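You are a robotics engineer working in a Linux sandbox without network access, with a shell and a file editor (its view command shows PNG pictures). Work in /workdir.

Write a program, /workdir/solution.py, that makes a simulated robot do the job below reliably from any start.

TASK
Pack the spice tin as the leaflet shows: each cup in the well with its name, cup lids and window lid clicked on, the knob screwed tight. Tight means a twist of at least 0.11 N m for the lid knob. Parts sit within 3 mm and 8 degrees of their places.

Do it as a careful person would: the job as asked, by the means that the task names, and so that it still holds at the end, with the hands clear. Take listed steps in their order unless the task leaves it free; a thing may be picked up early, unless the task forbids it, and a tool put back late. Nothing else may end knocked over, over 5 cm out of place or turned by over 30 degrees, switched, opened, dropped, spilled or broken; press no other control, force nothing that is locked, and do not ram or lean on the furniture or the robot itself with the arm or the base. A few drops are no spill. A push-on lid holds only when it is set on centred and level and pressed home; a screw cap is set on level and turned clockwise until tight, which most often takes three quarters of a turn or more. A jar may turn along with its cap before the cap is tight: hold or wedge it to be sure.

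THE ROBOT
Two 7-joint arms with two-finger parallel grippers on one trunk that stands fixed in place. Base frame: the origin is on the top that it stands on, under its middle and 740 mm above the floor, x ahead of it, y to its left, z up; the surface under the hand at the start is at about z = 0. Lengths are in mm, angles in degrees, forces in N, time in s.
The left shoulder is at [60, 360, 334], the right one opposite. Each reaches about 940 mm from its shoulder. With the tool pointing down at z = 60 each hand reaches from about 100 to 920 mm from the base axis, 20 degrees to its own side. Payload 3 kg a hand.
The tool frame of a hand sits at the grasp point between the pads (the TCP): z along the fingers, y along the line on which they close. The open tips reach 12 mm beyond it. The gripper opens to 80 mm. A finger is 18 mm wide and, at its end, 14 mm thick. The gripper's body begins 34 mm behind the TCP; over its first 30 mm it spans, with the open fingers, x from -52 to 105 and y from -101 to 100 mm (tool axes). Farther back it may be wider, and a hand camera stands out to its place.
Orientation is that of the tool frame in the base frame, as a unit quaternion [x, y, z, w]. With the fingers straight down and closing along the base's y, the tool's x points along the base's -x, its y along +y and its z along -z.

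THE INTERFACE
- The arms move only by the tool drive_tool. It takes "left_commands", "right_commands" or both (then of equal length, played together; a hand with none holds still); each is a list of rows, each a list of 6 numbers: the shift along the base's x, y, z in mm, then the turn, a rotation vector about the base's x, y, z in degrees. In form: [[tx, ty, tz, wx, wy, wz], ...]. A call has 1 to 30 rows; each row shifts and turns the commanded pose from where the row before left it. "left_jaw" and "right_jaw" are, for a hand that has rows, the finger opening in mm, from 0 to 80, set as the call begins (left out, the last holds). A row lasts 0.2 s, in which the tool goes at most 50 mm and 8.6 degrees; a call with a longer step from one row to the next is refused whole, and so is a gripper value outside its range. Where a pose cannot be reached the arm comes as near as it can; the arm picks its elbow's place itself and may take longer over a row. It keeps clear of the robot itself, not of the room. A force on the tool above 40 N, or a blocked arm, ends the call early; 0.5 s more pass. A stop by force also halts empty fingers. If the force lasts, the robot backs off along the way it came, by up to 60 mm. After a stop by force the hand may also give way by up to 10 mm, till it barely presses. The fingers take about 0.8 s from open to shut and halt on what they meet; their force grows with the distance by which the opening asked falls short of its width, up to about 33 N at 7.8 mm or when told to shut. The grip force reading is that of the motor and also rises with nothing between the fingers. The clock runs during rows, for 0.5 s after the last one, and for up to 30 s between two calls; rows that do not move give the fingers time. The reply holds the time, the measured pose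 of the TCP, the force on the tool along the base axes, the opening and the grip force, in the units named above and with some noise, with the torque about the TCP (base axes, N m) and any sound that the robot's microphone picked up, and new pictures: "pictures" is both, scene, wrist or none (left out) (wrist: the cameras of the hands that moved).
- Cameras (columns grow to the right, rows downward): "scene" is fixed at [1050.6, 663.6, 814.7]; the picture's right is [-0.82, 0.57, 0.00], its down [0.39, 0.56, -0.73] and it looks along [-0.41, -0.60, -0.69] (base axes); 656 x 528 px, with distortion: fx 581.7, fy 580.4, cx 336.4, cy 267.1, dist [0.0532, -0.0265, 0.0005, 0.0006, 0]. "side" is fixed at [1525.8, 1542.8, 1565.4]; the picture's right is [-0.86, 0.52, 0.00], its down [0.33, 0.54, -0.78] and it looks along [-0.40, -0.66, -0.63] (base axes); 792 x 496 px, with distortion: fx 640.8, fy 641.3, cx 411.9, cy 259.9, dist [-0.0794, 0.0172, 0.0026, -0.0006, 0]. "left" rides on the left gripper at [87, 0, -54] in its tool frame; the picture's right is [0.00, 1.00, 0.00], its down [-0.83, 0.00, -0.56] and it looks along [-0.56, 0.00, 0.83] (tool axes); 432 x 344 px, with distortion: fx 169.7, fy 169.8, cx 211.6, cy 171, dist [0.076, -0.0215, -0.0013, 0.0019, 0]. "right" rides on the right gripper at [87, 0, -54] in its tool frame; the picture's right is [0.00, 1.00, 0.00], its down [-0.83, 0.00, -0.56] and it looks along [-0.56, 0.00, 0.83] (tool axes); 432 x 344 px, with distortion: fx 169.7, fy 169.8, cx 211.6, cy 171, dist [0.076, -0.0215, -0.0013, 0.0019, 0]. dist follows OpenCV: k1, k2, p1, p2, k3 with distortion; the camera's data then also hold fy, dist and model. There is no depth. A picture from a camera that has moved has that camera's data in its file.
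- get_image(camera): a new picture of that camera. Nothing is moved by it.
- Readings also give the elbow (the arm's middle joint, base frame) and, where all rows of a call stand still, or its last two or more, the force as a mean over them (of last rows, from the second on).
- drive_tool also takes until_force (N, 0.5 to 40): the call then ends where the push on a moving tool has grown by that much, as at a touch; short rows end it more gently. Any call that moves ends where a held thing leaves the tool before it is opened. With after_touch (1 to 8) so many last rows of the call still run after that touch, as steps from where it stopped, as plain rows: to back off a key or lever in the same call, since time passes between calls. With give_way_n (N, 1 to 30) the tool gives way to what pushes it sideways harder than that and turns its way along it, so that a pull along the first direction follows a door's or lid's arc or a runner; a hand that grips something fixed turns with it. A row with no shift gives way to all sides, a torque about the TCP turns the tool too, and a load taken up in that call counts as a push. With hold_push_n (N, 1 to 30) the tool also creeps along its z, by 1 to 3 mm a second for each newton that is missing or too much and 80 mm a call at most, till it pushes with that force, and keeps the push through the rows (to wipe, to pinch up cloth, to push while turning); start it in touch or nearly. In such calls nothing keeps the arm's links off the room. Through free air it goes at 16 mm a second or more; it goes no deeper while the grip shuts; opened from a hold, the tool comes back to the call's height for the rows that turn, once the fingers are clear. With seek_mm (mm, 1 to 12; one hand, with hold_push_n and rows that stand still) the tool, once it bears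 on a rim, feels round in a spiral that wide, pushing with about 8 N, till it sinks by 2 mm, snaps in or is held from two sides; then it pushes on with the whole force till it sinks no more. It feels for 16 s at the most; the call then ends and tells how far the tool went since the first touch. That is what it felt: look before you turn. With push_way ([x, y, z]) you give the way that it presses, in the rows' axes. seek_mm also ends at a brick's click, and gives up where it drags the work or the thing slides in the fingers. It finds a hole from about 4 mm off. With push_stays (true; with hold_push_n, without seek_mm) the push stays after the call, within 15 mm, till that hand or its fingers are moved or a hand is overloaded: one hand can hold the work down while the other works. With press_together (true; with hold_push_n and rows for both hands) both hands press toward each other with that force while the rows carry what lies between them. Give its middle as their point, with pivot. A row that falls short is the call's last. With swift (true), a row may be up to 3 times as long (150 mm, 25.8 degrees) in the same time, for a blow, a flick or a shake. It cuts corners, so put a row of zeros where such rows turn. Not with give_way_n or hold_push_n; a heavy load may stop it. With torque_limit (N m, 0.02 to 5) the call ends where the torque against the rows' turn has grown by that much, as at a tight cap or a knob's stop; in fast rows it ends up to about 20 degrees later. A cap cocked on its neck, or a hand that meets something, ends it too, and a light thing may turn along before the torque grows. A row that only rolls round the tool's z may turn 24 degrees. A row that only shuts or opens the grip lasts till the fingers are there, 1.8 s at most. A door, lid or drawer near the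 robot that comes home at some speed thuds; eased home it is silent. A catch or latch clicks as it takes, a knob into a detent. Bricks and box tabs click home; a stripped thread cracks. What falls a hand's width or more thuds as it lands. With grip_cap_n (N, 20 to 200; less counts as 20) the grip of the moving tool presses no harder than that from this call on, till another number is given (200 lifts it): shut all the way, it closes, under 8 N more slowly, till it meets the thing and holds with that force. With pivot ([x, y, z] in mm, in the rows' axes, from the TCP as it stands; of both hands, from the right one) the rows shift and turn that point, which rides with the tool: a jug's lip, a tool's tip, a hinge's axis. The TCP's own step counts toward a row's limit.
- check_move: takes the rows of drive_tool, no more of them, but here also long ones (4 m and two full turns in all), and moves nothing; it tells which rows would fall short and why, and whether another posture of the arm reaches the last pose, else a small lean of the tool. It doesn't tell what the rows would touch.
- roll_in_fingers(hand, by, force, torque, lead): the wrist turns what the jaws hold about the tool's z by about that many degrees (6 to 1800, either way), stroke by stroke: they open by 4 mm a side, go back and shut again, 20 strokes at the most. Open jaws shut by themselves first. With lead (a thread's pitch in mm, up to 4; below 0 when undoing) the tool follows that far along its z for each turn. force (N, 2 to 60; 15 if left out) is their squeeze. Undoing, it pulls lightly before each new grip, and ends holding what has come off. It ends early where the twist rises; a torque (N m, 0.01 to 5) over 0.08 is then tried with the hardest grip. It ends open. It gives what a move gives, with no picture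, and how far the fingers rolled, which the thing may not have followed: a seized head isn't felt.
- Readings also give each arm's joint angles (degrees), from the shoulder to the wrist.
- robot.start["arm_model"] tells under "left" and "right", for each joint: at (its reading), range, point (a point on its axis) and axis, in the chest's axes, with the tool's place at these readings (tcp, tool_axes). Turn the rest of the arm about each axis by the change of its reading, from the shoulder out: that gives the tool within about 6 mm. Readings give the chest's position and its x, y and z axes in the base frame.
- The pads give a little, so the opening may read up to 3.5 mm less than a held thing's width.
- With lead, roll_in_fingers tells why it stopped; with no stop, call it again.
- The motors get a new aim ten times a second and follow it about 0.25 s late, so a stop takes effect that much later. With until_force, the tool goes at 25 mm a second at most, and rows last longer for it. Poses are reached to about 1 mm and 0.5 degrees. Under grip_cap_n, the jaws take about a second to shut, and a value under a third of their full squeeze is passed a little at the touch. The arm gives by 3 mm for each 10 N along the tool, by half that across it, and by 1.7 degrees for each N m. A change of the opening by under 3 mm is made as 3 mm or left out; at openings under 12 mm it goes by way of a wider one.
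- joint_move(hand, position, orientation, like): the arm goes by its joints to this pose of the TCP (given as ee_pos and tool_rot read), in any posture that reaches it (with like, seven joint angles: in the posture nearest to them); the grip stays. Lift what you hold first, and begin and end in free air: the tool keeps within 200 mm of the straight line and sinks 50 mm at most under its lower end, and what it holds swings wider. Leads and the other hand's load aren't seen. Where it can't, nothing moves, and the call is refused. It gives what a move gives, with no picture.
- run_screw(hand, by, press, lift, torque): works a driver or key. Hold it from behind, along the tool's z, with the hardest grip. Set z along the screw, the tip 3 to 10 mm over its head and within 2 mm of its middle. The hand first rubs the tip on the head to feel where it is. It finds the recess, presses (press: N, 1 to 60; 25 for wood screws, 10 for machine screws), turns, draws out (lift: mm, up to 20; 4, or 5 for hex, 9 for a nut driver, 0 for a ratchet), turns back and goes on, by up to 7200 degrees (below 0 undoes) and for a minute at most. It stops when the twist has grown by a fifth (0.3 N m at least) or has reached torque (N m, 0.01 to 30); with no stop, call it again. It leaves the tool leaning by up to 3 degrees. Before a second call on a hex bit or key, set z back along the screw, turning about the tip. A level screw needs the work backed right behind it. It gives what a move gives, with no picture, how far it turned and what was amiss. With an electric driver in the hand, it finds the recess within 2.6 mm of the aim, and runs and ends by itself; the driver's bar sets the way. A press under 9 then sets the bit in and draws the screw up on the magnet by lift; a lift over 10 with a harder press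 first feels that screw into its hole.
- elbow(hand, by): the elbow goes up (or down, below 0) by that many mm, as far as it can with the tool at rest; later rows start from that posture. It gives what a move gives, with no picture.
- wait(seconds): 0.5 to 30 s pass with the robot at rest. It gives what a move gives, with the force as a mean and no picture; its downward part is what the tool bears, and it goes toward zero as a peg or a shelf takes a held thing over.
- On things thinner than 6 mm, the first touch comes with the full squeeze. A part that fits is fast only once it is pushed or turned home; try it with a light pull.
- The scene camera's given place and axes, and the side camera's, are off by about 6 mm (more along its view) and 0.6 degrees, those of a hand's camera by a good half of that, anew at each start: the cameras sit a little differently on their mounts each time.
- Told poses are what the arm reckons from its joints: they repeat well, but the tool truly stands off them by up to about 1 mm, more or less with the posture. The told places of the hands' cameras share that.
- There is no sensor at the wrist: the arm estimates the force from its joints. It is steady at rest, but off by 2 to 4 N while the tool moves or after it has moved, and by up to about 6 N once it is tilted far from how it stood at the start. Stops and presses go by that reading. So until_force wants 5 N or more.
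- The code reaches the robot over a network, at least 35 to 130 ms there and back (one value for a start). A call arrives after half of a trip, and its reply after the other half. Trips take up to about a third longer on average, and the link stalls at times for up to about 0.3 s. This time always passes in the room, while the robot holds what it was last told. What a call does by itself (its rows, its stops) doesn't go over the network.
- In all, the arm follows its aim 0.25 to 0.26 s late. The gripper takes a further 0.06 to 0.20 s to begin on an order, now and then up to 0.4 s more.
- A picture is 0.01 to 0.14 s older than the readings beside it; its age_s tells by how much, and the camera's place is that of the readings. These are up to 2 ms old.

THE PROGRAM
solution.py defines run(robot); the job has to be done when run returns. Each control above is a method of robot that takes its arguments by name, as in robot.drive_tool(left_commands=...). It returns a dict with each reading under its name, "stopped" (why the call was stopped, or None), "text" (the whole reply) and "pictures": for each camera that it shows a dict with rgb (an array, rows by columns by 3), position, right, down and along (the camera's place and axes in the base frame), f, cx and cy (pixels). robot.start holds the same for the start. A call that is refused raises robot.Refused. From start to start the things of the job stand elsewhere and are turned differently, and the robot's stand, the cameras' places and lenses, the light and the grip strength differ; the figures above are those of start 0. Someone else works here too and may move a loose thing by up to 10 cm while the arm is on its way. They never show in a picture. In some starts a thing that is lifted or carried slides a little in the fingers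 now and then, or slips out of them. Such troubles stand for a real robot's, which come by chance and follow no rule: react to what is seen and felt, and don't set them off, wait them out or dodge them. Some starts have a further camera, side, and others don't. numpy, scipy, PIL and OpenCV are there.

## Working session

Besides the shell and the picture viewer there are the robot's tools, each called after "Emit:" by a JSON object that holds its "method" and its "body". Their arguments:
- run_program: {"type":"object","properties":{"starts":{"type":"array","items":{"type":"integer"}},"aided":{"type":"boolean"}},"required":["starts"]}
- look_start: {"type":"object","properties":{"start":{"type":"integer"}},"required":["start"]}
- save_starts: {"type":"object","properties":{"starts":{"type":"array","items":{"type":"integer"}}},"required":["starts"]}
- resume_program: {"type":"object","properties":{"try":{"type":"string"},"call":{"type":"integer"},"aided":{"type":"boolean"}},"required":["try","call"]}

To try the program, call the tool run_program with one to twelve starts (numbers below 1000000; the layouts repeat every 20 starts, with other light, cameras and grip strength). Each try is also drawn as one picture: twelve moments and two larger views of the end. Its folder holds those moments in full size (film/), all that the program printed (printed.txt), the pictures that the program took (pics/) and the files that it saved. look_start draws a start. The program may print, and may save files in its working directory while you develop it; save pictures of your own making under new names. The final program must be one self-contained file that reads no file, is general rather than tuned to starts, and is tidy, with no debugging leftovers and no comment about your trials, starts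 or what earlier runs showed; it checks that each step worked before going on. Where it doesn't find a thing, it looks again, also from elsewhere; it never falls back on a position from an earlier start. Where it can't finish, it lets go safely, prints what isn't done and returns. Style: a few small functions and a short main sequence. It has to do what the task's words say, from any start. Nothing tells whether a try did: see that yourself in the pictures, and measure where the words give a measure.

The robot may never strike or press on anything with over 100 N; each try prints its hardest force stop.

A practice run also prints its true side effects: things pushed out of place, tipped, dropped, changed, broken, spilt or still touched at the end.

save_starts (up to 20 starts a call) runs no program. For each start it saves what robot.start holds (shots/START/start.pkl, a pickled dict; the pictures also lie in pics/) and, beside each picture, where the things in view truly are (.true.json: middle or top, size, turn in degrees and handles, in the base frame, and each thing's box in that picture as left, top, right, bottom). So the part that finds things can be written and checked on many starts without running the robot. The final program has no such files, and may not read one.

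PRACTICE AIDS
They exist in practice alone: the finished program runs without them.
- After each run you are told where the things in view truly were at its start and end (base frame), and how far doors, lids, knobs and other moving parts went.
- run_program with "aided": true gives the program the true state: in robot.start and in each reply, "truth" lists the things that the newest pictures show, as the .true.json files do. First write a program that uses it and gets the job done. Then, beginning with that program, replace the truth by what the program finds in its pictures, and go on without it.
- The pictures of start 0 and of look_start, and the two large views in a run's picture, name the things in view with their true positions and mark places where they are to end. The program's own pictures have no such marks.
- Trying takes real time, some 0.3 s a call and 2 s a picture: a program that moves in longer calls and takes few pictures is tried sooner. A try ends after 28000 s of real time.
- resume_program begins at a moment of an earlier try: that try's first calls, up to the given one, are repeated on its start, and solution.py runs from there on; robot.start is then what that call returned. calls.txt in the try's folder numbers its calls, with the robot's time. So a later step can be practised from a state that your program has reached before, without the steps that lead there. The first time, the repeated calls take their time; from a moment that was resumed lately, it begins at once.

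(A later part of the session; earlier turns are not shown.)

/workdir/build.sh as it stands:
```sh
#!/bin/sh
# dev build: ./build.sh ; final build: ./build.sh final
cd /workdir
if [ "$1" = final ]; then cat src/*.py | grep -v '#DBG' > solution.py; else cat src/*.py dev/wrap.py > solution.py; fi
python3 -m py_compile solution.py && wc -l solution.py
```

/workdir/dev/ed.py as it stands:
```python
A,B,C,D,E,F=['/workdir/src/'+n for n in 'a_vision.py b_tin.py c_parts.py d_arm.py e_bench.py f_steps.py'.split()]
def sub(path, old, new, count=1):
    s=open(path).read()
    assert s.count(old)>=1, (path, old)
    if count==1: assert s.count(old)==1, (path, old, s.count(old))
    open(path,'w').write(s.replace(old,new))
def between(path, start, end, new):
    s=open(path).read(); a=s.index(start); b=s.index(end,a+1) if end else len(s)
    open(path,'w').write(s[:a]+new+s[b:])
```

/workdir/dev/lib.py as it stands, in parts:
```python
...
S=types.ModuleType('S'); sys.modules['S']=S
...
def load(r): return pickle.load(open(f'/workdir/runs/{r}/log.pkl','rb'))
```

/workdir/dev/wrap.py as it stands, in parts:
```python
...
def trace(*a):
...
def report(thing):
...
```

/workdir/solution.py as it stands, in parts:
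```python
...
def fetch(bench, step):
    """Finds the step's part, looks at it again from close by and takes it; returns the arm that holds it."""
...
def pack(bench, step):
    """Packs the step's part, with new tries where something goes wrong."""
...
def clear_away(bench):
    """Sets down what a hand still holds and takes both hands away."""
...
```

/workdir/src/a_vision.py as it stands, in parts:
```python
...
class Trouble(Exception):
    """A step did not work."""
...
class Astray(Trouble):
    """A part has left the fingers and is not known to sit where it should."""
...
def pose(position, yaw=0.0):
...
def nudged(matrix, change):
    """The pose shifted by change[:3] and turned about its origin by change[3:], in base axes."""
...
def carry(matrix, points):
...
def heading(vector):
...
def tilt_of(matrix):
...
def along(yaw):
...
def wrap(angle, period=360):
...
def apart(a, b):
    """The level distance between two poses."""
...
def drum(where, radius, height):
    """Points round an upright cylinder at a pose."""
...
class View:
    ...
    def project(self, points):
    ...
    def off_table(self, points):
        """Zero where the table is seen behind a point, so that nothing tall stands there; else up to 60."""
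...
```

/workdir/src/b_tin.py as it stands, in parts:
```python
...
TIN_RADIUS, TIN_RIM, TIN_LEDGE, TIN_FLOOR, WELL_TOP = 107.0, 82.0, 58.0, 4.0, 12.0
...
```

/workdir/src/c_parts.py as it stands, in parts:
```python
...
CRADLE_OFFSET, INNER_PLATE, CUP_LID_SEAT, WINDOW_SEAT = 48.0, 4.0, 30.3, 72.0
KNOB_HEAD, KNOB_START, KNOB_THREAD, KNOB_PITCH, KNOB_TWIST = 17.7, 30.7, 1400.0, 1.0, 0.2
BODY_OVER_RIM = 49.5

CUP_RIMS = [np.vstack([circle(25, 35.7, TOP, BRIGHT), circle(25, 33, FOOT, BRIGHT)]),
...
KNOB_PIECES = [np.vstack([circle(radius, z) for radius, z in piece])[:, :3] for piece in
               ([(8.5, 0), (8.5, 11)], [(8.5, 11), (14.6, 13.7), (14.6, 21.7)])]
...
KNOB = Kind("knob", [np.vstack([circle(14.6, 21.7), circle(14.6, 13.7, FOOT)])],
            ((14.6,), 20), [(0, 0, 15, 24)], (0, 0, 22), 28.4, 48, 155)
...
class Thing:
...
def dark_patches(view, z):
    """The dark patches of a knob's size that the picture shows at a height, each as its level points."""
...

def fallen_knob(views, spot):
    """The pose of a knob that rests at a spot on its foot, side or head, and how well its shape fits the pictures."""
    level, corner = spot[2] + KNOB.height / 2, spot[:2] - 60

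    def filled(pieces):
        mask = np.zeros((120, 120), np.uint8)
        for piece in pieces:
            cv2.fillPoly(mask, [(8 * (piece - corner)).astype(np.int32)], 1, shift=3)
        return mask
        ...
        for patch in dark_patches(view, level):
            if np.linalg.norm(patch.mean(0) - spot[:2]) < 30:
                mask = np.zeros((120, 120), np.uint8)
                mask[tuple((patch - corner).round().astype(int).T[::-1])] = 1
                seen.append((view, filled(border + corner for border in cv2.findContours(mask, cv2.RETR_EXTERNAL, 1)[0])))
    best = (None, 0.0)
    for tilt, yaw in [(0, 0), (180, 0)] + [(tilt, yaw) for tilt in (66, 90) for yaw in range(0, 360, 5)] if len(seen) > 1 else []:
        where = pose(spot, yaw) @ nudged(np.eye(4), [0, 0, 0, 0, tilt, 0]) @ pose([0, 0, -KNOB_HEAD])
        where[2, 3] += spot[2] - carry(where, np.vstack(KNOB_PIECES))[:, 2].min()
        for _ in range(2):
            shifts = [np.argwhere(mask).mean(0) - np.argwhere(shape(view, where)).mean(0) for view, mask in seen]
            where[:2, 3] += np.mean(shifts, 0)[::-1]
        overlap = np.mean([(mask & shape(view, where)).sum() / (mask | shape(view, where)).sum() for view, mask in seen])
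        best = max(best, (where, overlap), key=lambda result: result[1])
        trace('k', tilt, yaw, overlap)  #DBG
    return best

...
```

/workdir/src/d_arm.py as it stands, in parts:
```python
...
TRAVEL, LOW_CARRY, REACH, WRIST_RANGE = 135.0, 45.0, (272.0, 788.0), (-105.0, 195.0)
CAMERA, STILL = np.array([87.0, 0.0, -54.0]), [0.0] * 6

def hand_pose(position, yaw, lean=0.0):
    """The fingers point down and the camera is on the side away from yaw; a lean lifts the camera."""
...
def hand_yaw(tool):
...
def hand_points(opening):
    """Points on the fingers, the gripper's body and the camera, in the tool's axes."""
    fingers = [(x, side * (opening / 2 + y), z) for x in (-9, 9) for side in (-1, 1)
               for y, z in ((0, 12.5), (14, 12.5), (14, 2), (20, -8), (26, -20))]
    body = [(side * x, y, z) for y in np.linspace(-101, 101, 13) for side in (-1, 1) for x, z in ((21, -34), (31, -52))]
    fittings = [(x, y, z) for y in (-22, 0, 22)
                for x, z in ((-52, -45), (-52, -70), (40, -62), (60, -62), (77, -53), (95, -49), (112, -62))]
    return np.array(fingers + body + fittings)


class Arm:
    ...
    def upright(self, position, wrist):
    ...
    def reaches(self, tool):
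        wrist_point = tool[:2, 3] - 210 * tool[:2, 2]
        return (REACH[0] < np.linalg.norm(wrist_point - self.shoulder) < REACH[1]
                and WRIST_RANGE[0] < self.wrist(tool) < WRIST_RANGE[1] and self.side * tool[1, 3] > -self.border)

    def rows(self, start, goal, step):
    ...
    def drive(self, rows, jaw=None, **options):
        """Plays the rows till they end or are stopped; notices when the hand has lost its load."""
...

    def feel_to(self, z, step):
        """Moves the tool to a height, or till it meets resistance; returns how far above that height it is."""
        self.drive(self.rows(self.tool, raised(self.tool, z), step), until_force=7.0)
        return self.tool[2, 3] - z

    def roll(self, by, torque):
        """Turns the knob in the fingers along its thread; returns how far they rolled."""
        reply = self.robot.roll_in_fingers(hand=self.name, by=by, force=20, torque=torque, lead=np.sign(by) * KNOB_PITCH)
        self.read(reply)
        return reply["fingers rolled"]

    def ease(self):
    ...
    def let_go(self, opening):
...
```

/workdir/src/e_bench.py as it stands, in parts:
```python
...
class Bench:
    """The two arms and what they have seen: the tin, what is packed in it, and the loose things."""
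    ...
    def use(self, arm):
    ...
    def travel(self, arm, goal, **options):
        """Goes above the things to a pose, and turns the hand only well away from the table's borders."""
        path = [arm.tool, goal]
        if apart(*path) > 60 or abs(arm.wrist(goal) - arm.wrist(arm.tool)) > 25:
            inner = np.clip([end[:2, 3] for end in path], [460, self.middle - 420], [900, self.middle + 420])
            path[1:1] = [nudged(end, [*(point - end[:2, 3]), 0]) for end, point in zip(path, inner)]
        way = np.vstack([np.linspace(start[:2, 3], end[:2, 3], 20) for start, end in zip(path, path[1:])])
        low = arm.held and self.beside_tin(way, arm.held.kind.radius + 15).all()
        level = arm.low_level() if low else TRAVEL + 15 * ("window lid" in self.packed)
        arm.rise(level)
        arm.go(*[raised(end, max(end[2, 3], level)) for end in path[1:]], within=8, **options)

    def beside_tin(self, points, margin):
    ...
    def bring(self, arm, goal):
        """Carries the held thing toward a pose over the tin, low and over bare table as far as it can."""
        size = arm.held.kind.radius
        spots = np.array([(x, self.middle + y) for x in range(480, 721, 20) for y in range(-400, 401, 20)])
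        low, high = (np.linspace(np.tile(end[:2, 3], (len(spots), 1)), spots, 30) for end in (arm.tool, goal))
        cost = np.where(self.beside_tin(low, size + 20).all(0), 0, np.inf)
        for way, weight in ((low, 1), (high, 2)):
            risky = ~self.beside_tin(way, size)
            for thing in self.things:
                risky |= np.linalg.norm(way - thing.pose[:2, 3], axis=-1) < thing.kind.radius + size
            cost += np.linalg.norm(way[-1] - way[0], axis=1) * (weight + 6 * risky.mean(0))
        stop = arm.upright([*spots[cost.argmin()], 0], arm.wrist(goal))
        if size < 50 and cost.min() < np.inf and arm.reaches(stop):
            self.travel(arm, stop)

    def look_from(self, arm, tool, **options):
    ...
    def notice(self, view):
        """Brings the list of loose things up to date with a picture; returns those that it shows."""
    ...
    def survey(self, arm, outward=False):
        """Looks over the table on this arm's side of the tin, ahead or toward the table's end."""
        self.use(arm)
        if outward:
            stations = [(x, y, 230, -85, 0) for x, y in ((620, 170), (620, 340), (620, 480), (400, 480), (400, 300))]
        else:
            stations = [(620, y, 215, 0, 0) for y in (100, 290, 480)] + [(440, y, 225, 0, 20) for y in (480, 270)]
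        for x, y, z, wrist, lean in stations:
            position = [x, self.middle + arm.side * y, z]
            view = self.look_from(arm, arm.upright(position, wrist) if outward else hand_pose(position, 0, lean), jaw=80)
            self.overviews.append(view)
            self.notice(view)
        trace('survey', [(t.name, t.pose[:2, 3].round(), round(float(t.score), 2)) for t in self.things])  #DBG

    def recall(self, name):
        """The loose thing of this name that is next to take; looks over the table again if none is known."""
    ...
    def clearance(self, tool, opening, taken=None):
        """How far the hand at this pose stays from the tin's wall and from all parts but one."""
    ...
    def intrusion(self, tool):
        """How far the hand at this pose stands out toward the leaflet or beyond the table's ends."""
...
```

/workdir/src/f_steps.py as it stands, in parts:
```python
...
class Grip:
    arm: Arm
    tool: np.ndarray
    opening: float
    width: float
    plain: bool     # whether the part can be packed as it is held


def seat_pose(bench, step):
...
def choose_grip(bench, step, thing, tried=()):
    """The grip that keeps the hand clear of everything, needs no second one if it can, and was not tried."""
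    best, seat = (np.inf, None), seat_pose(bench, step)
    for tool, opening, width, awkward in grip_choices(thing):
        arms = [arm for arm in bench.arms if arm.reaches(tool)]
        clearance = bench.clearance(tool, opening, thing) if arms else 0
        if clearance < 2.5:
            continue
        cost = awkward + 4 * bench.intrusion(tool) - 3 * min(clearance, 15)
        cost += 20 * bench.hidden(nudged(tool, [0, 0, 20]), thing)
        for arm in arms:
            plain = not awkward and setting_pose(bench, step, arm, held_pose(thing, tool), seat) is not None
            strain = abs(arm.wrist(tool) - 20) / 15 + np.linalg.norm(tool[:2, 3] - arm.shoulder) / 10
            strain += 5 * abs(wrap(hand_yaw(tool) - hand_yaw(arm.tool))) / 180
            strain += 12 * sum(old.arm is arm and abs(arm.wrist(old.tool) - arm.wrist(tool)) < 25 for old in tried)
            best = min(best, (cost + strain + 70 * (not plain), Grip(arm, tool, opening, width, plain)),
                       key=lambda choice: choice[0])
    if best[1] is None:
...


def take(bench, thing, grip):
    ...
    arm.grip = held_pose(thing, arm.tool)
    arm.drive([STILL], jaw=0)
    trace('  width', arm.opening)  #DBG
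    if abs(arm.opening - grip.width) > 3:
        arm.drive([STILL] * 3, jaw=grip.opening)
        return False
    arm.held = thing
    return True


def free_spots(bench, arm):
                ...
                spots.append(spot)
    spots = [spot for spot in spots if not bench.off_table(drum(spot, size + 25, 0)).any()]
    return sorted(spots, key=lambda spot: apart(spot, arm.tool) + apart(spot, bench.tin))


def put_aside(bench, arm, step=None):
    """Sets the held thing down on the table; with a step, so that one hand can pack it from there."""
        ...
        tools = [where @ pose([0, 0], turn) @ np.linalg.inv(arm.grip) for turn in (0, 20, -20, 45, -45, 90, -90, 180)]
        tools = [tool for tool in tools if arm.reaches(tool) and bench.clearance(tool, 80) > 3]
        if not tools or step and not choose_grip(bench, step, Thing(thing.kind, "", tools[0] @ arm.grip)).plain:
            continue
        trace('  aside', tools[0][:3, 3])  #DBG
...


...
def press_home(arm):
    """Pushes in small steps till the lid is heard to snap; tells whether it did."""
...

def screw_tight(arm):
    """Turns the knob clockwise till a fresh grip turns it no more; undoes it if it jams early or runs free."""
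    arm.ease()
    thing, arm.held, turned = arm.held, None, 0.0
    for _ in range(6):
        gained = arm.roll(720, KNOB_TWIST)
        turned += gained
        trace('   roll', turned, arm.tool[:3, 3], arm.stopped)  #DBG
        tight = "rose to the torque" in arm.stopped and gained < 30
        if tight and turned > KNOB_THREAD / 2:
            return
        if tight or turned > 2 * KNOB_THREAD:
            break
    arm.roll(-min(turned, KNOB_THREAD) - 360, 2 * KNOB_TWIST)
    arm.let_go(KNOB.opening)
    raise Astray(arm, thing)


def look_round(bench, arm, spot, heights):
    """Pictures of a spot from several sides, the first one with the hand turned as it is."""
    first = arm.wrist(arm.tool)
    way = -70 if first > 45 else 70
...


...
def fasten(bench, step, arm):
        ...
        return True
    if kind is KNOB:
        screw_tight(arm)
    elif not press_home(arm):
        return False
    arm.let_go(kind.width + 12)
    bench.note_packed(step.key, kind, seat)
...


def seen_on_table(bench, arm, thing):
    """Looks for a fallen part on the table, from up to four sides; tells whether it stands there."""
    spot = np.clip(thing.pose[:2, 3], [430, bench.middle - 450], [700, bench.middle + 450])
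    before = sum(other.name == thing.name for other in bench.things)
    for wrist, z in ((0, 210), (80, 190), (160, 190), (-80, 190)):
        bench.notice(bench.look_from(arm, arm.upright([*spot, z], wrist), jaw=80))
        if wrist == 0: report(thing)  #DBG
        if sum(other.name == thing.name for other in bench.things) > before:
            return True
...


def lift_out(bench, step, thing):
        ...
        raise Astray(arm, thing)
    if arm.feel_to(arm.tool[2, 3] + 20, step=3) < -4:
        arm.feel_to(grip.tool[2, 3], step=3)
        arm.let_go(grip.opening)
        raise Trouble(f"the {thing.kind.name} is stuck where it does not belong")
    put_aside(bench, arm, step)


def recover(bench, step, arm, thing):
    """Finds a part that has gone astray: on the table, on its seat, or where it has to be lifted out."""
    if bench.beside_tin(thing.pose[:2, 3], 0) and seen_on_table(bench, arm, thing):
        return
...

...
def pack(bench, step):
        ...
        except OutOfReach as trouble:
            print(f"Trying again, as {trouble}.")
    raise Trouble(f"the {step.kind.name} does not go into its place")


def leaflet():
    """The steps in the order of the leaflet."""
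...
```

View /workdir/dev/m1.png

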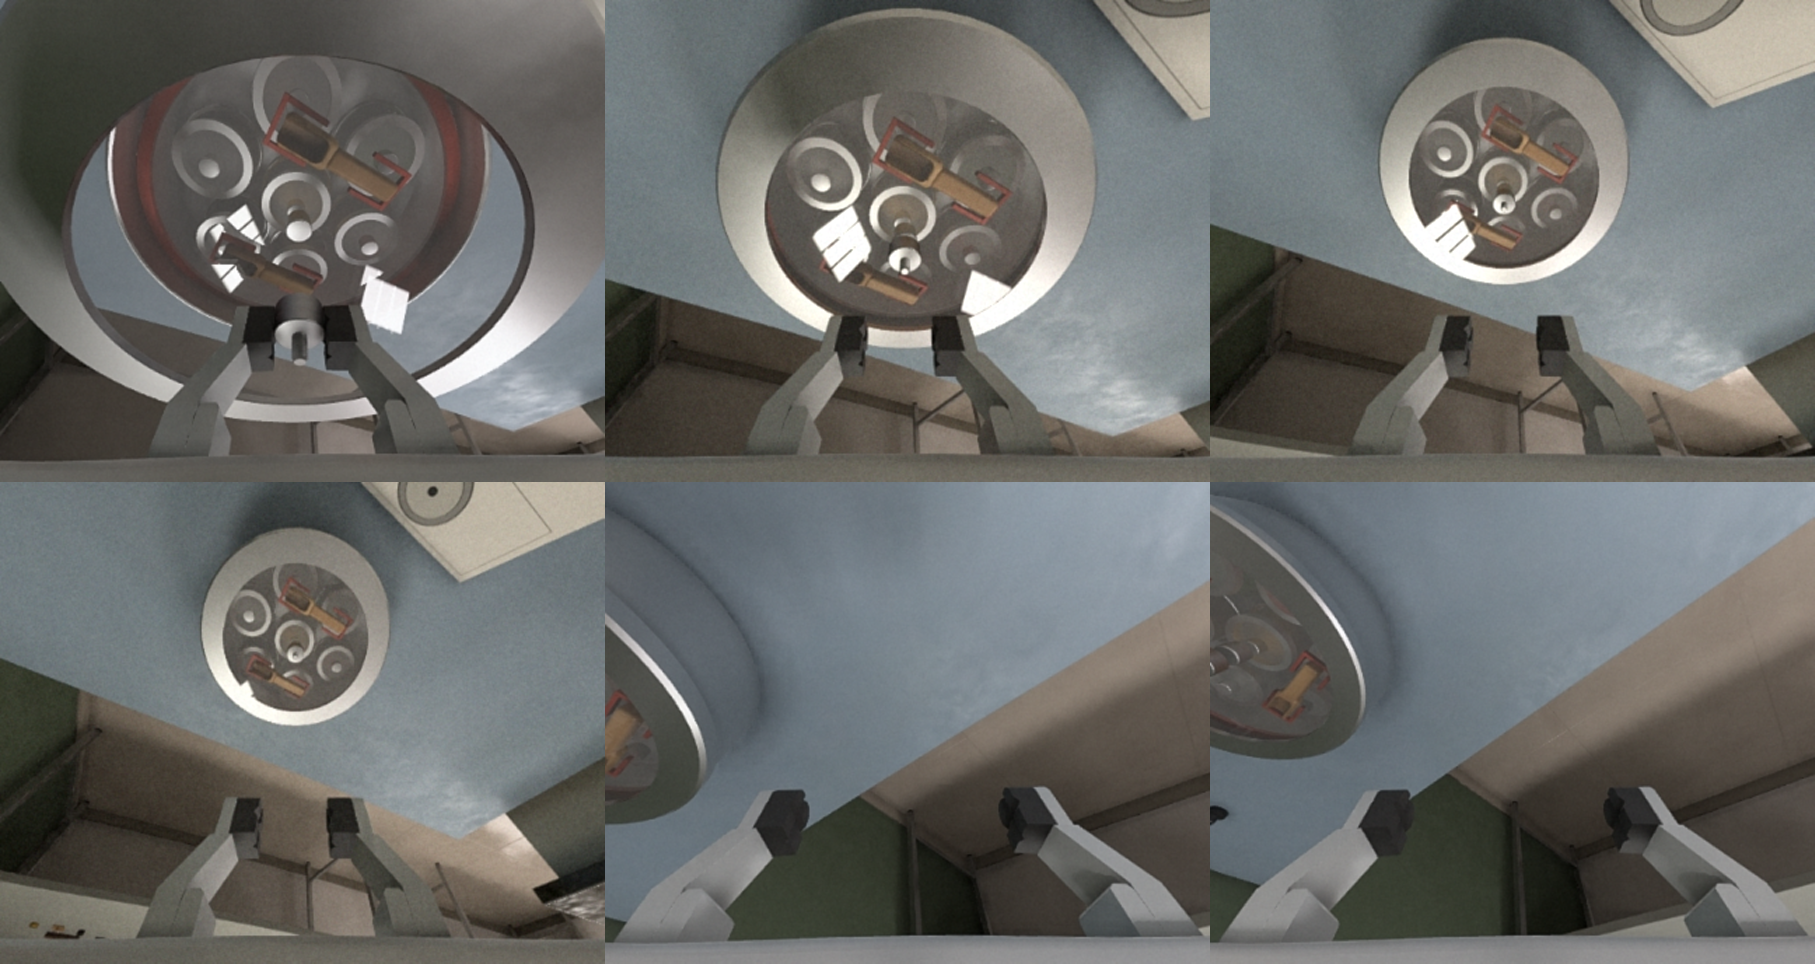

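```bash
cd /workdir && cp -r src /tmp/src_ctx5_a && cd dev && python3 - <<'EOF'
from ed import *
# reach near the shoulder, wrist points, berth
sub(D,'''        wrist_point = tool[:2, 3] - 210 * tool[:2, 2]
        return (REACH[0] < np.linalg.norm(wrist_point - self.shoulder) < REACH[1]
                and WRIST_RANGE[0] < self.wrist(tool) < WRIST_RANGE[1] and self.side * tool[1, 3] > -self.border)
''','''        distance, wrist = np.linalg.norm(tool[:2, 3] - 210 * tool[:2, 2] - self.shoulder), self.wrist(tool)
        return (REACH[0] + 25 * (wrist > 130) < distance < REACH[1] and WRIST_RANGE[0] < wrist < WRIST_RANGE[1]
                and self.side * tool[1, 3] > -self.border)
''')
sub(D,'''    """Points on the fingers, the gripper's body and the camera, in the tool's axes."""''','''    """Points on the fingers, the gripper's body, the camera and the wrist, in the tool's axes."""''')
sub(D,'''    return np.array(fingers + body + fittings)
''','''    wrist = [(*(52 * along(yaw)), z) for yaw in range(0, 360, 45) for z in (-110, -150, -190)]
    return np.array(fingers + body + fittings + wrist)
''')
sub(D,'''    def feel_to(self''','''    def berth(self, goal):
        """How far from the tin's wall the tool has to stay to carry the held thing low to a goal."""
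        return max(self.held.kind.radius, 105 if max(tilt_of(self.tool), tilt_of(goal)) > 10 else 42) + 15

    def feel_to(self''')
sub(D,'''    def roll(self''','''    def shut_on(self, thing, width):
        """Shuts the fingers on a thing; tells whether they hold it, and opens them again if not."""
        opening = self.opening
        self.drive([STILL], jaw=0)
        trace('  width', self.opening)  #DBG
        if self.stopped or abs(self.opening - width) > 3:
            self.drive([STILL] * 3, jaw=min(opening, 80))
            return False
        self.held = thing
        return True

    def pull_free(self):
        """Lifts the held thing a little; if it holds fast, lets it go where it was."""
        start, kind = self.tool[2, 3], self.held.kind
        if self.feel_to(start + 20, step=3) < -4:
            self.feel_to(start, step=3)
            self.let_go(kind.opening)
            raise Trouble(f"the {kind.name} is stuck where it does not belong")

    def roll(self''')
sub(E,'''self.beside_tin(way, arm.held.kind.radius + 15).all()''','''self.beside_tin(way, arm.berth(goal)).all()''')
sub(E,'''self.beside_tin(low, size + 20).all(0)''','''self.beside_tin(low, arm.berth(goal) + 5).all(0)''')
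# blame
sub(F,'''    plain: bool     # whether the part can be packed as it is held
''','''    plain: bool     # whether the part can be packed as it is held
    blame: int = 12  # what it counts against a like grip that this one was tried
''')
sub(F,'''            strain += 12 * sum(old.arm is arm and abs(arm.wrist(old.tool) - arm.wrist(tool)) < 25 for old in tried)
''','''            strain += sum(old.blame for old in tried
                          if old.arm is arm and abs(arm.wrist(old.tool) - arm.wrist(tool)) < 25)
''')
sub(F,'''            print(f"Trying again, as {trouble}.")
''','''            print(f"Trying again, as {trouble}.")
            for grip in bench.tried[-1:]:
                grip.blame = 1000
''')
sub(F,'''    arm.drive([STILL], jaw=0)
    trace('  width', arm.opening)  #DBG
    if abs(arm.opening - grip.width) > 3:
        arm.drive([STILL] * 3, jaw=grip.opening)
        return False
    arm.held = thing
    return True
''','''    return arm.shut_on(thing, grip.width)
''')
sub(F,'''    if arm.feel_to(arm.tool[2, 3] + 20, step=3) < -4:
        arm.feel_to(grip.tool[2, 3], step=3)
        arm.let_go(grip.opening)
        raise Trouble(f"the {thing.kind.name} is stuck where it does not belong")
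''','''    arm.pull_free()
''')
between(F,'def screw_tight','def look_round','''def screw_tight(arm):
    """Turns the knob clockwise till a fresh grip turns it no more; takes it off if it jams early or runs free."""
    arm.ease()
    knob, arm.held, turned = arm.held, None, 0.0
    for _ in range(6):
        gained = arm.roll(720, KNOB_TWIST)
        turned += gained
        trace('   roll', turned, arm.tool[:3, 3], arm.stopped)  #DBG
        tight = "rose to the torque" in arm.stopped and gained < 30
        if tight and turned > KNOB_THREAD / 2:
            return True
        if tight or turned > 2 * KNOB_THREAD:
            break
    arm.roll(-min(turned, KNOB_THREAD) - 360, 2 * KNOB_TWIST)
    if not arm.shut_on(knob, KNOB.width):
        raise Astray(arm, knob)
    arm.pull_free()
    return False


''')
sub(F,'''    if kind is KNOB:
        screw_tight(arm)
    elif not press_home(arm):
        return False
''','''    if not (screw_tight(arm) if kind is KNOB else press_home(arm)):
        return False
''')
# put aside
sub(F,'''    spots = [spot for spot in spots if not bench.off_table(drum(spot, size + 25, 0)).any()]
''','''    margin = 100 if arm.held.kind is KNOB else size + 25
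    spots = [spot for spot in spots if not bench.off_table(drum(spot, margin, 0)).any()]
''')
sub(F,'''        tools = [tool for tool in tools if arm.reaches(tool) and bench.clearance(tool, 80) > 3]
''','''        tools = [tool for tool in tools
                 if arm.reaches(tool) and bench.clearance(tool, 80) > 3 and bench.intrusion(tool) < 10]
''')
sub(F,'''def seen_on_table(bench, arm, thing):
    """Looks for a fallen part on the table, from up to four sides; tells whether it stands there."""
    spot = np.clip(thing.pose[:2, 3], [430, bench.middle - 450], [700, bench.middle + 450])
    before = sum(other.name == thing.name for other in bench.things)
    for wrist, z in ((0, 210), (80, 190), (160, 190), (-80, 190)):
        bench.notice(bench.look_from(arm, arm.upright([*spot, z], wrist), jaw=80))
        if wrist == 0: report(thing)  #DBG
''','''def look_down(bench, arm, near):
    """Pictures of the table near a pose, one after the other from four sides."""
    spot = np.clip(near[:2, 3], [430, bench.middle - 450], [700, bench.middle + 450])
    for wrist, z in ((0, 210), (80, 190), (160, 190), (-80, 190)):
        yield bench.look_from(arm, arm.upright([*spot, z], wrist), jaw=80)


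def seen_on_table(bench, arm, thing):
    """Looks for a fallen part on the table; tells whether it stands there."""
    before = sum(other.name == thing.name for other in bench.things)
    for view in look_down(bench, arm, thing.pose):
        bench.notice(view)
        report(thing)  #DBG
''')
sub(F,'''def recover(bench, step, arm, thing):
    """Finds a part that has gone astray: on the table, on its seat, or where it has to be lifted out."""
''','''def knob_spots(bench, view):
    """The places on the table, the window lid or its stud where a picture shows something like the knob."""
    for floor, inner, outer in ((0, TIN_RADIUS + 12, np.inf), (WINDOW_TOP, 15, TIN_RADIUS), (STUD_FOOT, 0, 10)):
        for patch in dark_patches(view, floor + KNOB.height / 2):
            spot = pose([*patch.mean(0), floor])
            on_table = (view.off_table(drum(spot, 30, 0)) == 0).mean() > 0.6
            if inner <= apart(spot, bench.tin) < outer and (floor or on_table):
                yield spot


def find_knob(bench, arm, near):
    """The pose of the knob, however it lies; looks near a pose first and then all over the table."""
    def pictures():
        yield from look_down(bench, bench.use(arm), near)
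        yield from look_down(bench, bench.use(arm), bench.tin)
        for other in bench.arms:
            yield from bench.survey(other)

    for view in pictures():
        for spot in knob_spots(bench, view):
            nearest = bench.use(min(bench.arms, key=lambda other: apart(spot, pose(other.shoulder)) - 99 * (other is arm)))
            where, overlap = fallen_knob(look_round(bench, nearest, spot[:2, 3], [spot[2, 3] + 140] * 3), spot[:3, 3])
            trace('KNOB', spot[:3, 3], where is not None and (where[:3, 3], where[:3, 2]), round(overlap, 2))  #DBG
            if overlap > 0.7:
                return where
    raise Trouble("the knob that went astray is not to be found")


def righting_grip(bench, knob):
    """The grip from which leaning the hand brings the knob nearest to upright, and that last lean."""
    axis, choices = knob[:3, 2], []
    point, width = ([0, 0, -4.5], 17) if axis[2] < -0.9 else ([0, 0, 21], KNOB.width)
    position = carry(knob, np.array(point))
    position[2] = max(position[2], lowest_point(knob) + 17)
    for yaw in heading(axis) + np.arange(0, 360, 180 if abs(axis[2]) < 0.9 else 15):
        needed = -heading([axis[2], along(yaw) @ axis[:2]])
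        for lean in (0, 25, *LEANS):
            tool = hand_pose(position, yaw, lean)
            left, last = min((abs(wrap(lean + needed - last)), last) for last in (*LEANS, np.clip(lean + needed, *LEANS)))
            cost = 3 * max(left, 10) + abs(lean) / 5 + abs(last) / 5 + 4 * bench.intrusion(tool)
            choices += [(cost + np.linalg.norm(position[:2] - arm.shoulder) / 10 + abs(arm.wrist(tool) - 60) / 15,
                         Grip(arm, tool, KNOB.opening, width, False), last)
                        for arm in bench.arms if arm.reaches(tool) and bench.clearance(tool, KNOB.opening) > 2.5]
    if not choices:
        raise Trouble("no hand can get at the fallen knob")
    return min(choices, key=lambda choice: choice[0])[1:]


def stand_knob_up(bench, arm, knob):
    """Finds the knob, and takes it and sets it down with the hand leant over till it stands on the table."""
    for _ in range(6):
        knob.pose = find_knob(bench, arm, knob.pose)
        bench.things = [thing for thing in bench.things if thing.kind is not KNOB]
        if knob.pose[2, 2] > 0.9 and knob.pose[2, 3] < 5:
            return bench.things.append(knob)
        grip, lean = righting_grip(bench, knob.pose)
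        arm = bench.use(grip.arm)
        trace('  right', arm.name, grip.tool[:3, 3], 'yaw', round(hand_yaw(grip.tool)), 'lean', round(tilt_of(grip.tool)), lean)  #DBG
        bench.travel(arm, grip.tool, jaw=grip.opening)
        arm.go(nudged(grip.tool, [0, 0, 35]), step=14, within=0.7)
        if arm.feel_to(grip.tool[2, 3], step=3.5) < 2 and arm.shut_on(knob, grip.width):
            leant = hand_pose([0, 0, 0], hand_yaw(arm.tool), lean)
            height = max(16, -lowest_point(leant @ np.linalg.inv(arm.tool) @ knob.pose))
            arm.grip = np.linalg.inv(hand_pose([0, 0, height], 0, lean))
            arm.pull_free()
            put_aside(bench, arm)
            knob.pose = bench.things.pop().pose
    raise Trouble("the knob does not stay upright")


def recover(bench, step, arm, thing):
    """Finds a part that has gone astray: on the table, on its seat, or where it has to be lifted out."""
    if thing.kind is KNOB:
        return stand_knob_up(bench, arm, thing)
''')
sub(E,'''        for x, y, z, wrist, lean in stations:
''','''        first = len(self.overviews)
        for x, y, z, wrist, lean in stations:
''')
sub(E,'''for t in self.things])  #DBG
''','''for t in self.things])  #DBG
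        return self.overviews[first:]
''')
sub(D,'''CAMERA, STILL =''','''LEANS = (-30.0, 50.0)  # how far the hand can lean with its fingers on the table
CAMERA, STILL =''')
sub(C,'''BODY_OVER_RIM = 49.5
''','''BODY_OVER_RIM, WINDOW_TOP, STUD_FOOT = 49.5, 86.7, WINDOW_SEAT + KNOB_START
''')
sub(C,'''def fallen_knob(views''','''def lowest_point(knob):
    return carry(knob, np.vstack(KNOB_PIECES))[:, 2].min()


def fallen_knob(views''')
sub(C,'''spot[2] - carry(where, np.vstack(KNOB_PIECES))[:, 2].min()''','''spot[2] - lowest_point(where)''')
EOF
cd /workdir && cat > dev/t.py <<'EOF'
from lib import *
L=load('025_start40')
def go(idx,spot):
    V=[view(L[i],L[i]['mount']) for i in idx]; sc={}
    S.trace=lambda k,t,y,o: sc.__setitem__(t,max(sc.get(t,(0,0)),(round(float(o),2),y)))
    t0=time.time(); W,q=S.fallen_knob(V,np.array([*spot,0.])); print(idx,W is not None and (W[:3,3],W[:3,2]),sc,round(time.time()-t0,1))
go((105,105),(660,-610)); go((107,108),(570,-490)); go((110,111),(570,-490)); go((114,115,116),(585,-485)); go((131,132),(580,-480))
for i in (105,107,108,118,120,122,124,125,126,127,128,129,130):
    v=view(L[i],L[i]['mount']); print(i,[(z,p.mean(0).round(),len(p),(v.off_table(S.drum(S.pose(p.mean(0)),30,0))==0).mean().round(2)) for z in (12,99) for p in S.dark_patches(v,z)])
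EOF
python3 dev/t.py
```

```text
(105, 105) (array([ 663.69, -614.17,    0.  ]), array([0., 0., 1.])) {0: (0.96, 0), 180: (0.91, 0), 66: (0.94, 155), 90: (0.86, 300)} 0.3
(107, 108) (array([ 577.27, -488.44,   21.7 ]), array([ 0.,  0., -1.])) {0: (0.75, 0), 180: (0.86, 0), 66: (0.82, 170), 90: (0.76, 160)} 0.3
(110, 111) (array([ 574.89, -490.39,   21.7 ]), array([ 0.,  0., -1.])) {0: (0.69, 0), 180: (0.75, 0), 66: (0.73, 175), 90: (0.73, 150)} 0.2
(114, 115, 116) (array([ 577.63, -489.27,   21.7 ]), array([ 0.,  0., -1.])) {0: (0.79, 0), 180: (0.83, 0), 66: (0.83, 270), 90: (0.81, 270)} 0.2
(131, 132) False {} 0.1
105 [(12, array([ 665., -617.]), 841, np.float64(1.0))]
107 [(12, array([ 577., -486.]), 692, np.float64(1.0))]
108 [(12, array([ 574., -488.]), 789, np.float64(1.0))]
118 [(12, array([540.,  63.]), 605, np.float64(0.6))]
120 [(12, array([ 617., -151.]), 731, np.float64(1.0)), (99, array([ 558., -144.]), 447, np.float64(1.0))]
122 []
124 []
125 []
126 []
127 [(12, array([ 576., -487.]), 731, np.float64(1.0))]
128 [(12, array([ 576., -492.]), 793, np.float64(1.0))]
129 [(12, array([ 570., -493.]), 673, np.float64(1.0))]
130 [(12, array([597., -94.]), 457, np.float64(0.79)), (12, array([519., -84.]), 580, np.float64(0.73))]
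```

```bash
cd /workdir && sed -n 243,252p runs/025_start44/trace.txt | cut -c1-140; sed -n 626,638p runs/025_start44/calls.txt | cut -c1-140; ls -la runs/025_start44/log.pkl
cat > dev/mkresume.py <<'EOF'
# usage: mkresume.py run picindex > snippet   (state of the bench at that picture)
from lib import *
L=load(sys.argv[1]); i=int(sys.argv[2])
mounts={l['cam']:l['mount'].tolist() for l in L[:i+1]}
print('_SAVED =',repr(dict(mounts=mounts,tin=L[i]['tin'].tolist(),middle=float(L[1]['tin'][1,3]),packed={k:v.tolist() for k,v in L[i]['packed'].items()})))
print('''
def restore(robot):
    bench = Bench(robot)
    bench.tin, bench.middle = np.array(_SAVED['tin']), _SAVED['middle']
    for arm in bench.arms: arm.mount = np.array(_SAVED['mounts'][arm.name])
    for step in leaflet():
        if step.key in _SAVED['packed']: bench.packed[step.key] = Thing(step.kind, step.key, np.array(_SAVED['packed'][step.key]))
    return bench
''')
EOF
python3 dev/mkresume.py 025_start44 109 > dev/state44.py; cut -c1-300 dev/state44.py | head -3
```

```text
[625 p108 962s]    press [487.8 -84.7 101.9] 6.8 
[626 p108 963s]    press [487.9 -85.  101.8] 9.4 
[627 p108 964s]    press [487.9 -84.9 101.8] 12.6 
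[628 p108 964s]    press [488.  -85.  101.7] 15.1 
[629 p108 965s]    press [488.1 -85.1 101.7] 17.2 
[630 p108 966s]    press [487.6 -85.  100.7] 21.4 snap
[636 p109 976s]  fetch knob right yaw -10 plain True [ 370.6 -400.4] [(array([ 369.8, -401.2]), 0.86)]
[639 p110 980s]   second [ 0.  -0.1] 0.0 0.96
[644 p110 986s]   take knob [ 369.8 -401.3   22. ] short -0.3 [ 370.2 -400.8   21.7]
[645 p110 987s]   width 28.1
626 962.8 s drive_tool
627 963.5 s drive_tool
628 964.3 s drive_tool
629 965.0 s drive_tool
630 965.8 s drive_tool
631 966.5 s drive_tool
632 968.3 s drive_tool
633 969.5 s drive_tool
634 972.8 s drive_tool
635 976.2 s drive_tool
636 976.2 s get_image
637 977.9 s drive_tool
638 980.4 s drive_tool
-rw-r--r-- 1 agent agent 50369288 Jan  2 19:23 runs/025_start44/log.pkl
_SAVED = {'mounts': {'left': [-0.07331272374212422, -3.9631744465901644, 3.175249535072104, -0.13258764112603358, 0.03851080119259343, 0.047201012454872196], 'right': [-1.9905780981340513, 0.6570556156427726, -8.050889854087345, -0.16975452658484103, 0.24824627329237825, 0.17808073117819953]}, 'tin'

def restore(robot):
```

```bash
cd /workdir && cat > dev/knobtest.py <<'EOF'

_MODES = [(620, -330, 50, 30, 60), (600, -300, -30, 60, 120), (600, -350, 50, 70, 170)]
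def _run(robot):
    bench = restore(robot); step = leaflet()[-1]
    for arm in bench.arms[::-1]: bench.survey(arm)
    for x, y, lean, z, wrist in _MODES:
        try:
            arm = fetch(bench, step)
            if x is None: x, y = bench.tin[:2, 3] + y
            tool = hand_pose([x, y, z], hand_yaw(arm.upright([x, y, 0], wrist)), lean)
            bench.travel(arm, tool); arm.go(tool, step=10)
            thing, arm.held = arm.held, None
            thing.pose = arm.tool @ arm.grip
            arm.drive([STILL] * 3, jaw=50)
            trace('INJECT', x, y, lean, z)
            recover(bench, step, arm, thing)
            trace('RECOVERED')
        except Trouble as t: trace('TROUBLE', t); break
    pack(bench, step); clear_away(bench)
EOF
./build.sh && cat dev/state44.py dev/knobtest.py >> solution.py && sed -i "/trace('k', tilt/d" solution.py
```

```text
1590 solution.py
```

Emit:
{"method": "resume_program", "body": {"try": "025_start44", "call": 635}}

```text
start 44: the program crashed; ended at 2147 s after 729 calls; force stops 0; side effects: none; picture: runs/030_start44/film.png
truly, at the start (base frame, mm): spice tin middle [487.0, -84.0, 41.0], turned 88.0 degrees; turmeric cup middle [665.0, -601.0, 18.0], turned 41.0 degrees; chilli cup middle [447.0, -523.0, 18.0], turned 15.0 degrees; mint cup middle [713.0, -231.0, 18.0], turned -178.0 degrees; cumin cup middle [674.0, -343.0, 18.0], turned 14.0 degrees; salt cup middle [709.0, -88.0, 18.0], turned -138.0 degrees; mustard cup middle [675.0, -459.0, 18.0], turned -13.0 degrees; rock salt cup middle [552.0, -525.0, 18.0], turned 33.0 degrees; inner lid middle [520.0, -335.0, 10.0], turned 90.0 degrees; spice scoop middle [651.0, -222.0, 7.0], turned 94.0 degrees; spice scoop middle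 [649.0, 20.0, 7.0], turned 97.0 degrees; cup lid middle [728.0, 12.0, 10.0], turned 106.0 degrees; cup lid middle [589.0, 413.0, 10.0], turned -68.0 degrees; cup lid middle [683.0, 185.0, 10.0], turned 74.0 degrees; cup lid middle [627.0, 327.0, 10.0], turned -12.0 degrees; cup lid middle [693.0, 424.0, 10.0], turned 107.0 degrees
truly, at the end (base frame, mm): spice tin middle [488.0, -85.0, 41.0], turned 88.0 degrees; turmeric cup middle [490.0, -85.0, 22.0], turned -166.0 degrees; chilli cup middle [492.0, -18.0, 22.0], turned 100.0 degrees; mint cup middle [432.0, -49.0, 22.0], turned -63.0 degrees; cumin cup middle [429.0, -115.0, 22.0], turned -162.0 degrees; salt cup middle [487.0, -151.0, 22.0], turned -92.0 degrees; mustard cup middle [545.0, -120.0, 22.0], turned -89.0 degrees; rock salt cup middle [548.0, -54.0, 22.0], turned 60.0 degrees; inner lid middle [489.0, -84.0, 68.0], turned 88.0 degrees; spice scoop middle [441.0, -81.0, 69.0], turned 87.0 degrees; spice scoop middle [536.0, -85.0, 69.0], turned 88.0 degrees; cup lid middle [548.0, -54.0, 44.0], turned -177.0 degrees; cup lid middle [432.0, -49.0, 44.0], turned 41.0 degrees; cup lid middle [490.0, -85.0, 44.0], turned 131.0 degrees; cup lid middle [487.0, -151.0, 44.0], turned -75.0 degrees; cup lid middle [429.0, -115.0, 44.0], turned -92.0 degrees
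[34 p11 1034s] INJECT 620 -330 50 30
[43 p15 1047s] KNOB [ 629.2 -304.5    0. ] (array([ 633.8, -301.6,   21.7]), array([ 0.,  0., -1.])) 0.76
[61 p19 1080s] KNOB [ 608.4 -302.2    0. ] (array([ 613.1, -289.8,    7.8]), array([-0.3, -0.9,  0.4])) 0.78
[81 p23 1114s] KNOB [ 594.5 -323.8    0. ] (array([ 599.5, -311.3,    7.8]), array([-0.3, -0.9,  0.4])) 0.79
[99 p27 1148s] KNOB [ 578.5 -311.7    0. ] (array([ 583.6, -300.8,    7.8]), array([-0.4, -0.8,  0.4])) 0.81
[117 p31 1181s] KNOB [ 577.3 -309.1    0. ] (array([ 580.9, -295.1,    7.8]), array([-0.2, -0.9,  0.4])) 0.71
[135 p35 1213s] KNOB [ 577.5 -309.7    0. ] (array([ 578.9, -308. ,   21.7]), array([ 0.,  0., -1.])) 0.78
[141 p35 1226s] TROUBLE the knob does not stay upright
[198 p56 1309s] ASIDE knob
[260 p69 1413s] AGAIN knob
[274 p73 1427s] AGAIN knob
[274 p73 1427s] ASIDE knob
[303 p77 1474s] AGAIN knob
[315 p79 1485s] AGAIN knob
[315 p79 1485s] ASIDE knob
[378 p97 1587s] ASIDE knob
[407 p105 1631s] ASIDE knob
[468 p120 1730s] AGAIN knob
[480 p122 1742s] AGAIN knob
[480 p122 1742s] ASIDE knob
[512 p128 1797s] AGAIN knob
[522 p129 1807s] AGAIN knob
[522 p129 1807s] ASIDE knob
[571 p139 1888s] AGAIN knob
[581 p140 1897s] AGAIN knob
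[581 p140 1897s] ASIDE knob
[611 p148 1948s] ASIDE knob
[639 p156 1998s] ASIDE knob
[670 p164 2044s] ASIDE knob
[725 p180 2133s] ASIDE knob
Traceback (most recent call last):
  File "solution.py", line 1587, in run
    try: _run(_Proxy(robot))
         ~~~~^^^^^^^^^^^^^^^
  File "solution.py", line 1618, in _run
    pack(bench, step); clear_away(bench)
    ~~~~^^^^^^^^^^^^^
  File "solution.py", line 1515, in pack
    raise Trouble(f"the {step.kind.name} does not go into its place")
<run_path>.Trouble: the knob does not go into its place
[729 p180 2147s] END 18 
Traceback (most recent call last):
  File "solution.py", line 1587, in run
    try: _run(_Proxy(robot))
         ~~~~^^^^^^^^^^^^^^^
  File "solution.py", line 1618, in _run
    pack(bench, step); clear_away(bench)
    ~~~~^^^^^^^^^^^^^
  File "solution.py", line 1515, in pack
    raise Trouble(f"the {step.kind.name} does not go into its place")
<run_path>.Trouble: the knob does not go into its place
```

```bash
cd /workdir && sed -n 1,45p runs/030_start44/trace.txt | cut -c1-170; cat > dev/k.py <<'EOF'
from lib import *
L=load(sys.argv[1])
ims=[]
for a in sys.argv[2:]:
    i,x,y,z=map(float,a.split(',')); row=[]
    for j in range(int(i)-2,int(i)+1):
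        v=view(L[j],L[j]['mount']); c=v.project(np.array([x,y,z+10.]))
        row.append(cv2.resize(cv2.getRectSubPix(np.clip(v.rgb*1.3,0,255).astype(np.uint8),(56,56),tuple(map(float,c))),None,fx=5,fy=5,interpolation=cv2.INTER_CUBIC))
    ims.append(np.vstack(row))
cv2.imwrite('/workdir/dev/m1.png',cv2.cvtColor(np.hstack(ims),cv2.COLOR_RGB2BGR))
EOF
python3 dev/k.py 030_start44 15,633,-301,0 19,610,-300,0 23,595,-320,0 27,580,-310,0 31,578,-308,0 35,578,-308,0
```

```text
[10 p4 992s] survey [('knob', array([ 370., -401.]), 0.97)]
[21 p9 1011s] survey [('knob', array([ 370., -401.]), 0.97)]
[24 p10 1017s]  fetch knob right yaw -20 plain True [ 369.7 -401.2] [(array([ 369.6, -401. ]), 0.87)]
[27 p11 1022s]   second [ 0.4 -0.2] 0.0 0.95
[29 p11 1024s]   take knob [ 370.  -401.2   22. ] short 0.1 [ 370.4 -401.4   22.1]
[30 p11 1026s]   width 28.1
[34 p11 1034s] INJECT 620 -330 50 30
[43 p15 1047s] KNOB [ 629.2 -304.5    0. ] (array([ 633.8, -301.6,   21.7]), array([ 0.,  0., -1.])) 0.76
[43 p15 1047s]   right right [ 633.8 -301.6   26.2] yaw 60 lean 30 50.0
[48 p15 1058s]   width 16.5
[49 p15 1060s]   aside [ 620.  -286.4   19.3]
[61 p19 1080s] KNOB [ 608.4 -302.2    0. ] (array([ 613.1, -289.8,    7.8]), array([-0.3, -0.9,  0.4])) 0.78
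[61 p19 1080s]   right right [ 606.5 -307.8   17. ] yaw 70 lean 30 35.999999999999986
[67 p19 1091s]   width 28.1
[68 p19 1093s]   aside [ 600.  -306.4   21.3]
[81 p23 1114s] KNOB [ 594.5 -323.8    0. ] (array([ 599.5, -311.3,    7.8]), array([-0.3, -0.9,  0.4])) 0.79
[81 p23 1114s]   right right [ 592.9 -329.4   17. ] yaw 70 lean 30 35.999999999999986
[85 p23 1124s]   width 28.1
[86 p23 1126s]   aside [ 580.  -306.4   21. ]
[99 p27 1148s] KNOB [ 578.5 -311.7    0. ] (array([ 583.6, -300.8,    7.8]), array([-0.4, -0.8,  0.4])) 0.81
[99 p27 1148s]   right right [ 575.5 -318.2   17. ] yaw 65 lean 30 36.0
[103 p27 1158s]   width 28.4
[104 p27 1160s]   aside [ 580.  -306.4   20.8]
[117 p31 1181s] KNOB [ 577.3 -309.1    0. ] (array([ 580.9, -295.1,    7.8]), array([-0.2, -0.9,  0.4])) 0.71
[117 p31 1181s]   right right [ 575.9 -313.6   17. ] yaw 75 lean 30 36.0
[121 p31 1190s]   width 28.1
[122 p31 1192s]   aside [ 580.  -306.4   21.8]
[135 p35 1213s] KNOB [ 577.5 -309.7    0. ] (array([ 578.9, -308. ,   21.7]), array([ 0.,  0., -1.])) 0.78
[135 p35 1213s]   right right [ 578.9 -308.    26.2] yaw 60 lean 30 50.0
[140 p35 1224s]   width 27.4
[141 p35 1226s] TROUBLE the knob does not stay upright
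[152 p40 1244s] survey [('knob', array([ 565., -312.]), 0.57)]
[154 p41 1247s]  fetch knob right yaw 20 plain True [ 565.  -312.4] [(array([ 565. , -311.2]), 0.59)]
[157 p42 1251s]   second [-0.  -1.3] 0.0 0.42
[160 p43 1255s]  fetch knob right yaw 50 plain True [ 565.  -311.2] []
[164 p45 1261s]  fetch knob right yaw -10 plain True [ 570.3 -312.2] []
[168 p47 1266s]  fetch knob right yaw -40 plain True [ 578.6 -307.6] [(array([ 578.1, -306.4]), 0.68)]
[171 p48 1270s]   second [-1.4  1.8] 0.0 0.36
[174 p49 1277s]  fetch knob right yaw 80 plain True [ 578.1 -306.4] [(array([ 580.5, -308.7]), 0.63)]
[177 p50 1281s]   second [-0.8  0.2] 0.0 0.45
[182 p50 1287s]   take knob [ 579.6 -308.5   22. ] short 0.1 [ 580.3 -308.8   22.1]
[183 p50 1288s]   width 28.1
[188 p51 1298s]   hold [-2.3 -0.  -3.2] tilt 0.1 0.48
[188 p51 1298s]   track [488.  -84.8] 87.8 0.92 first 0.92 0.0
[190 p52 1299s]   hold [4.3 0.  0.1] tilt 0.3 0.48
```

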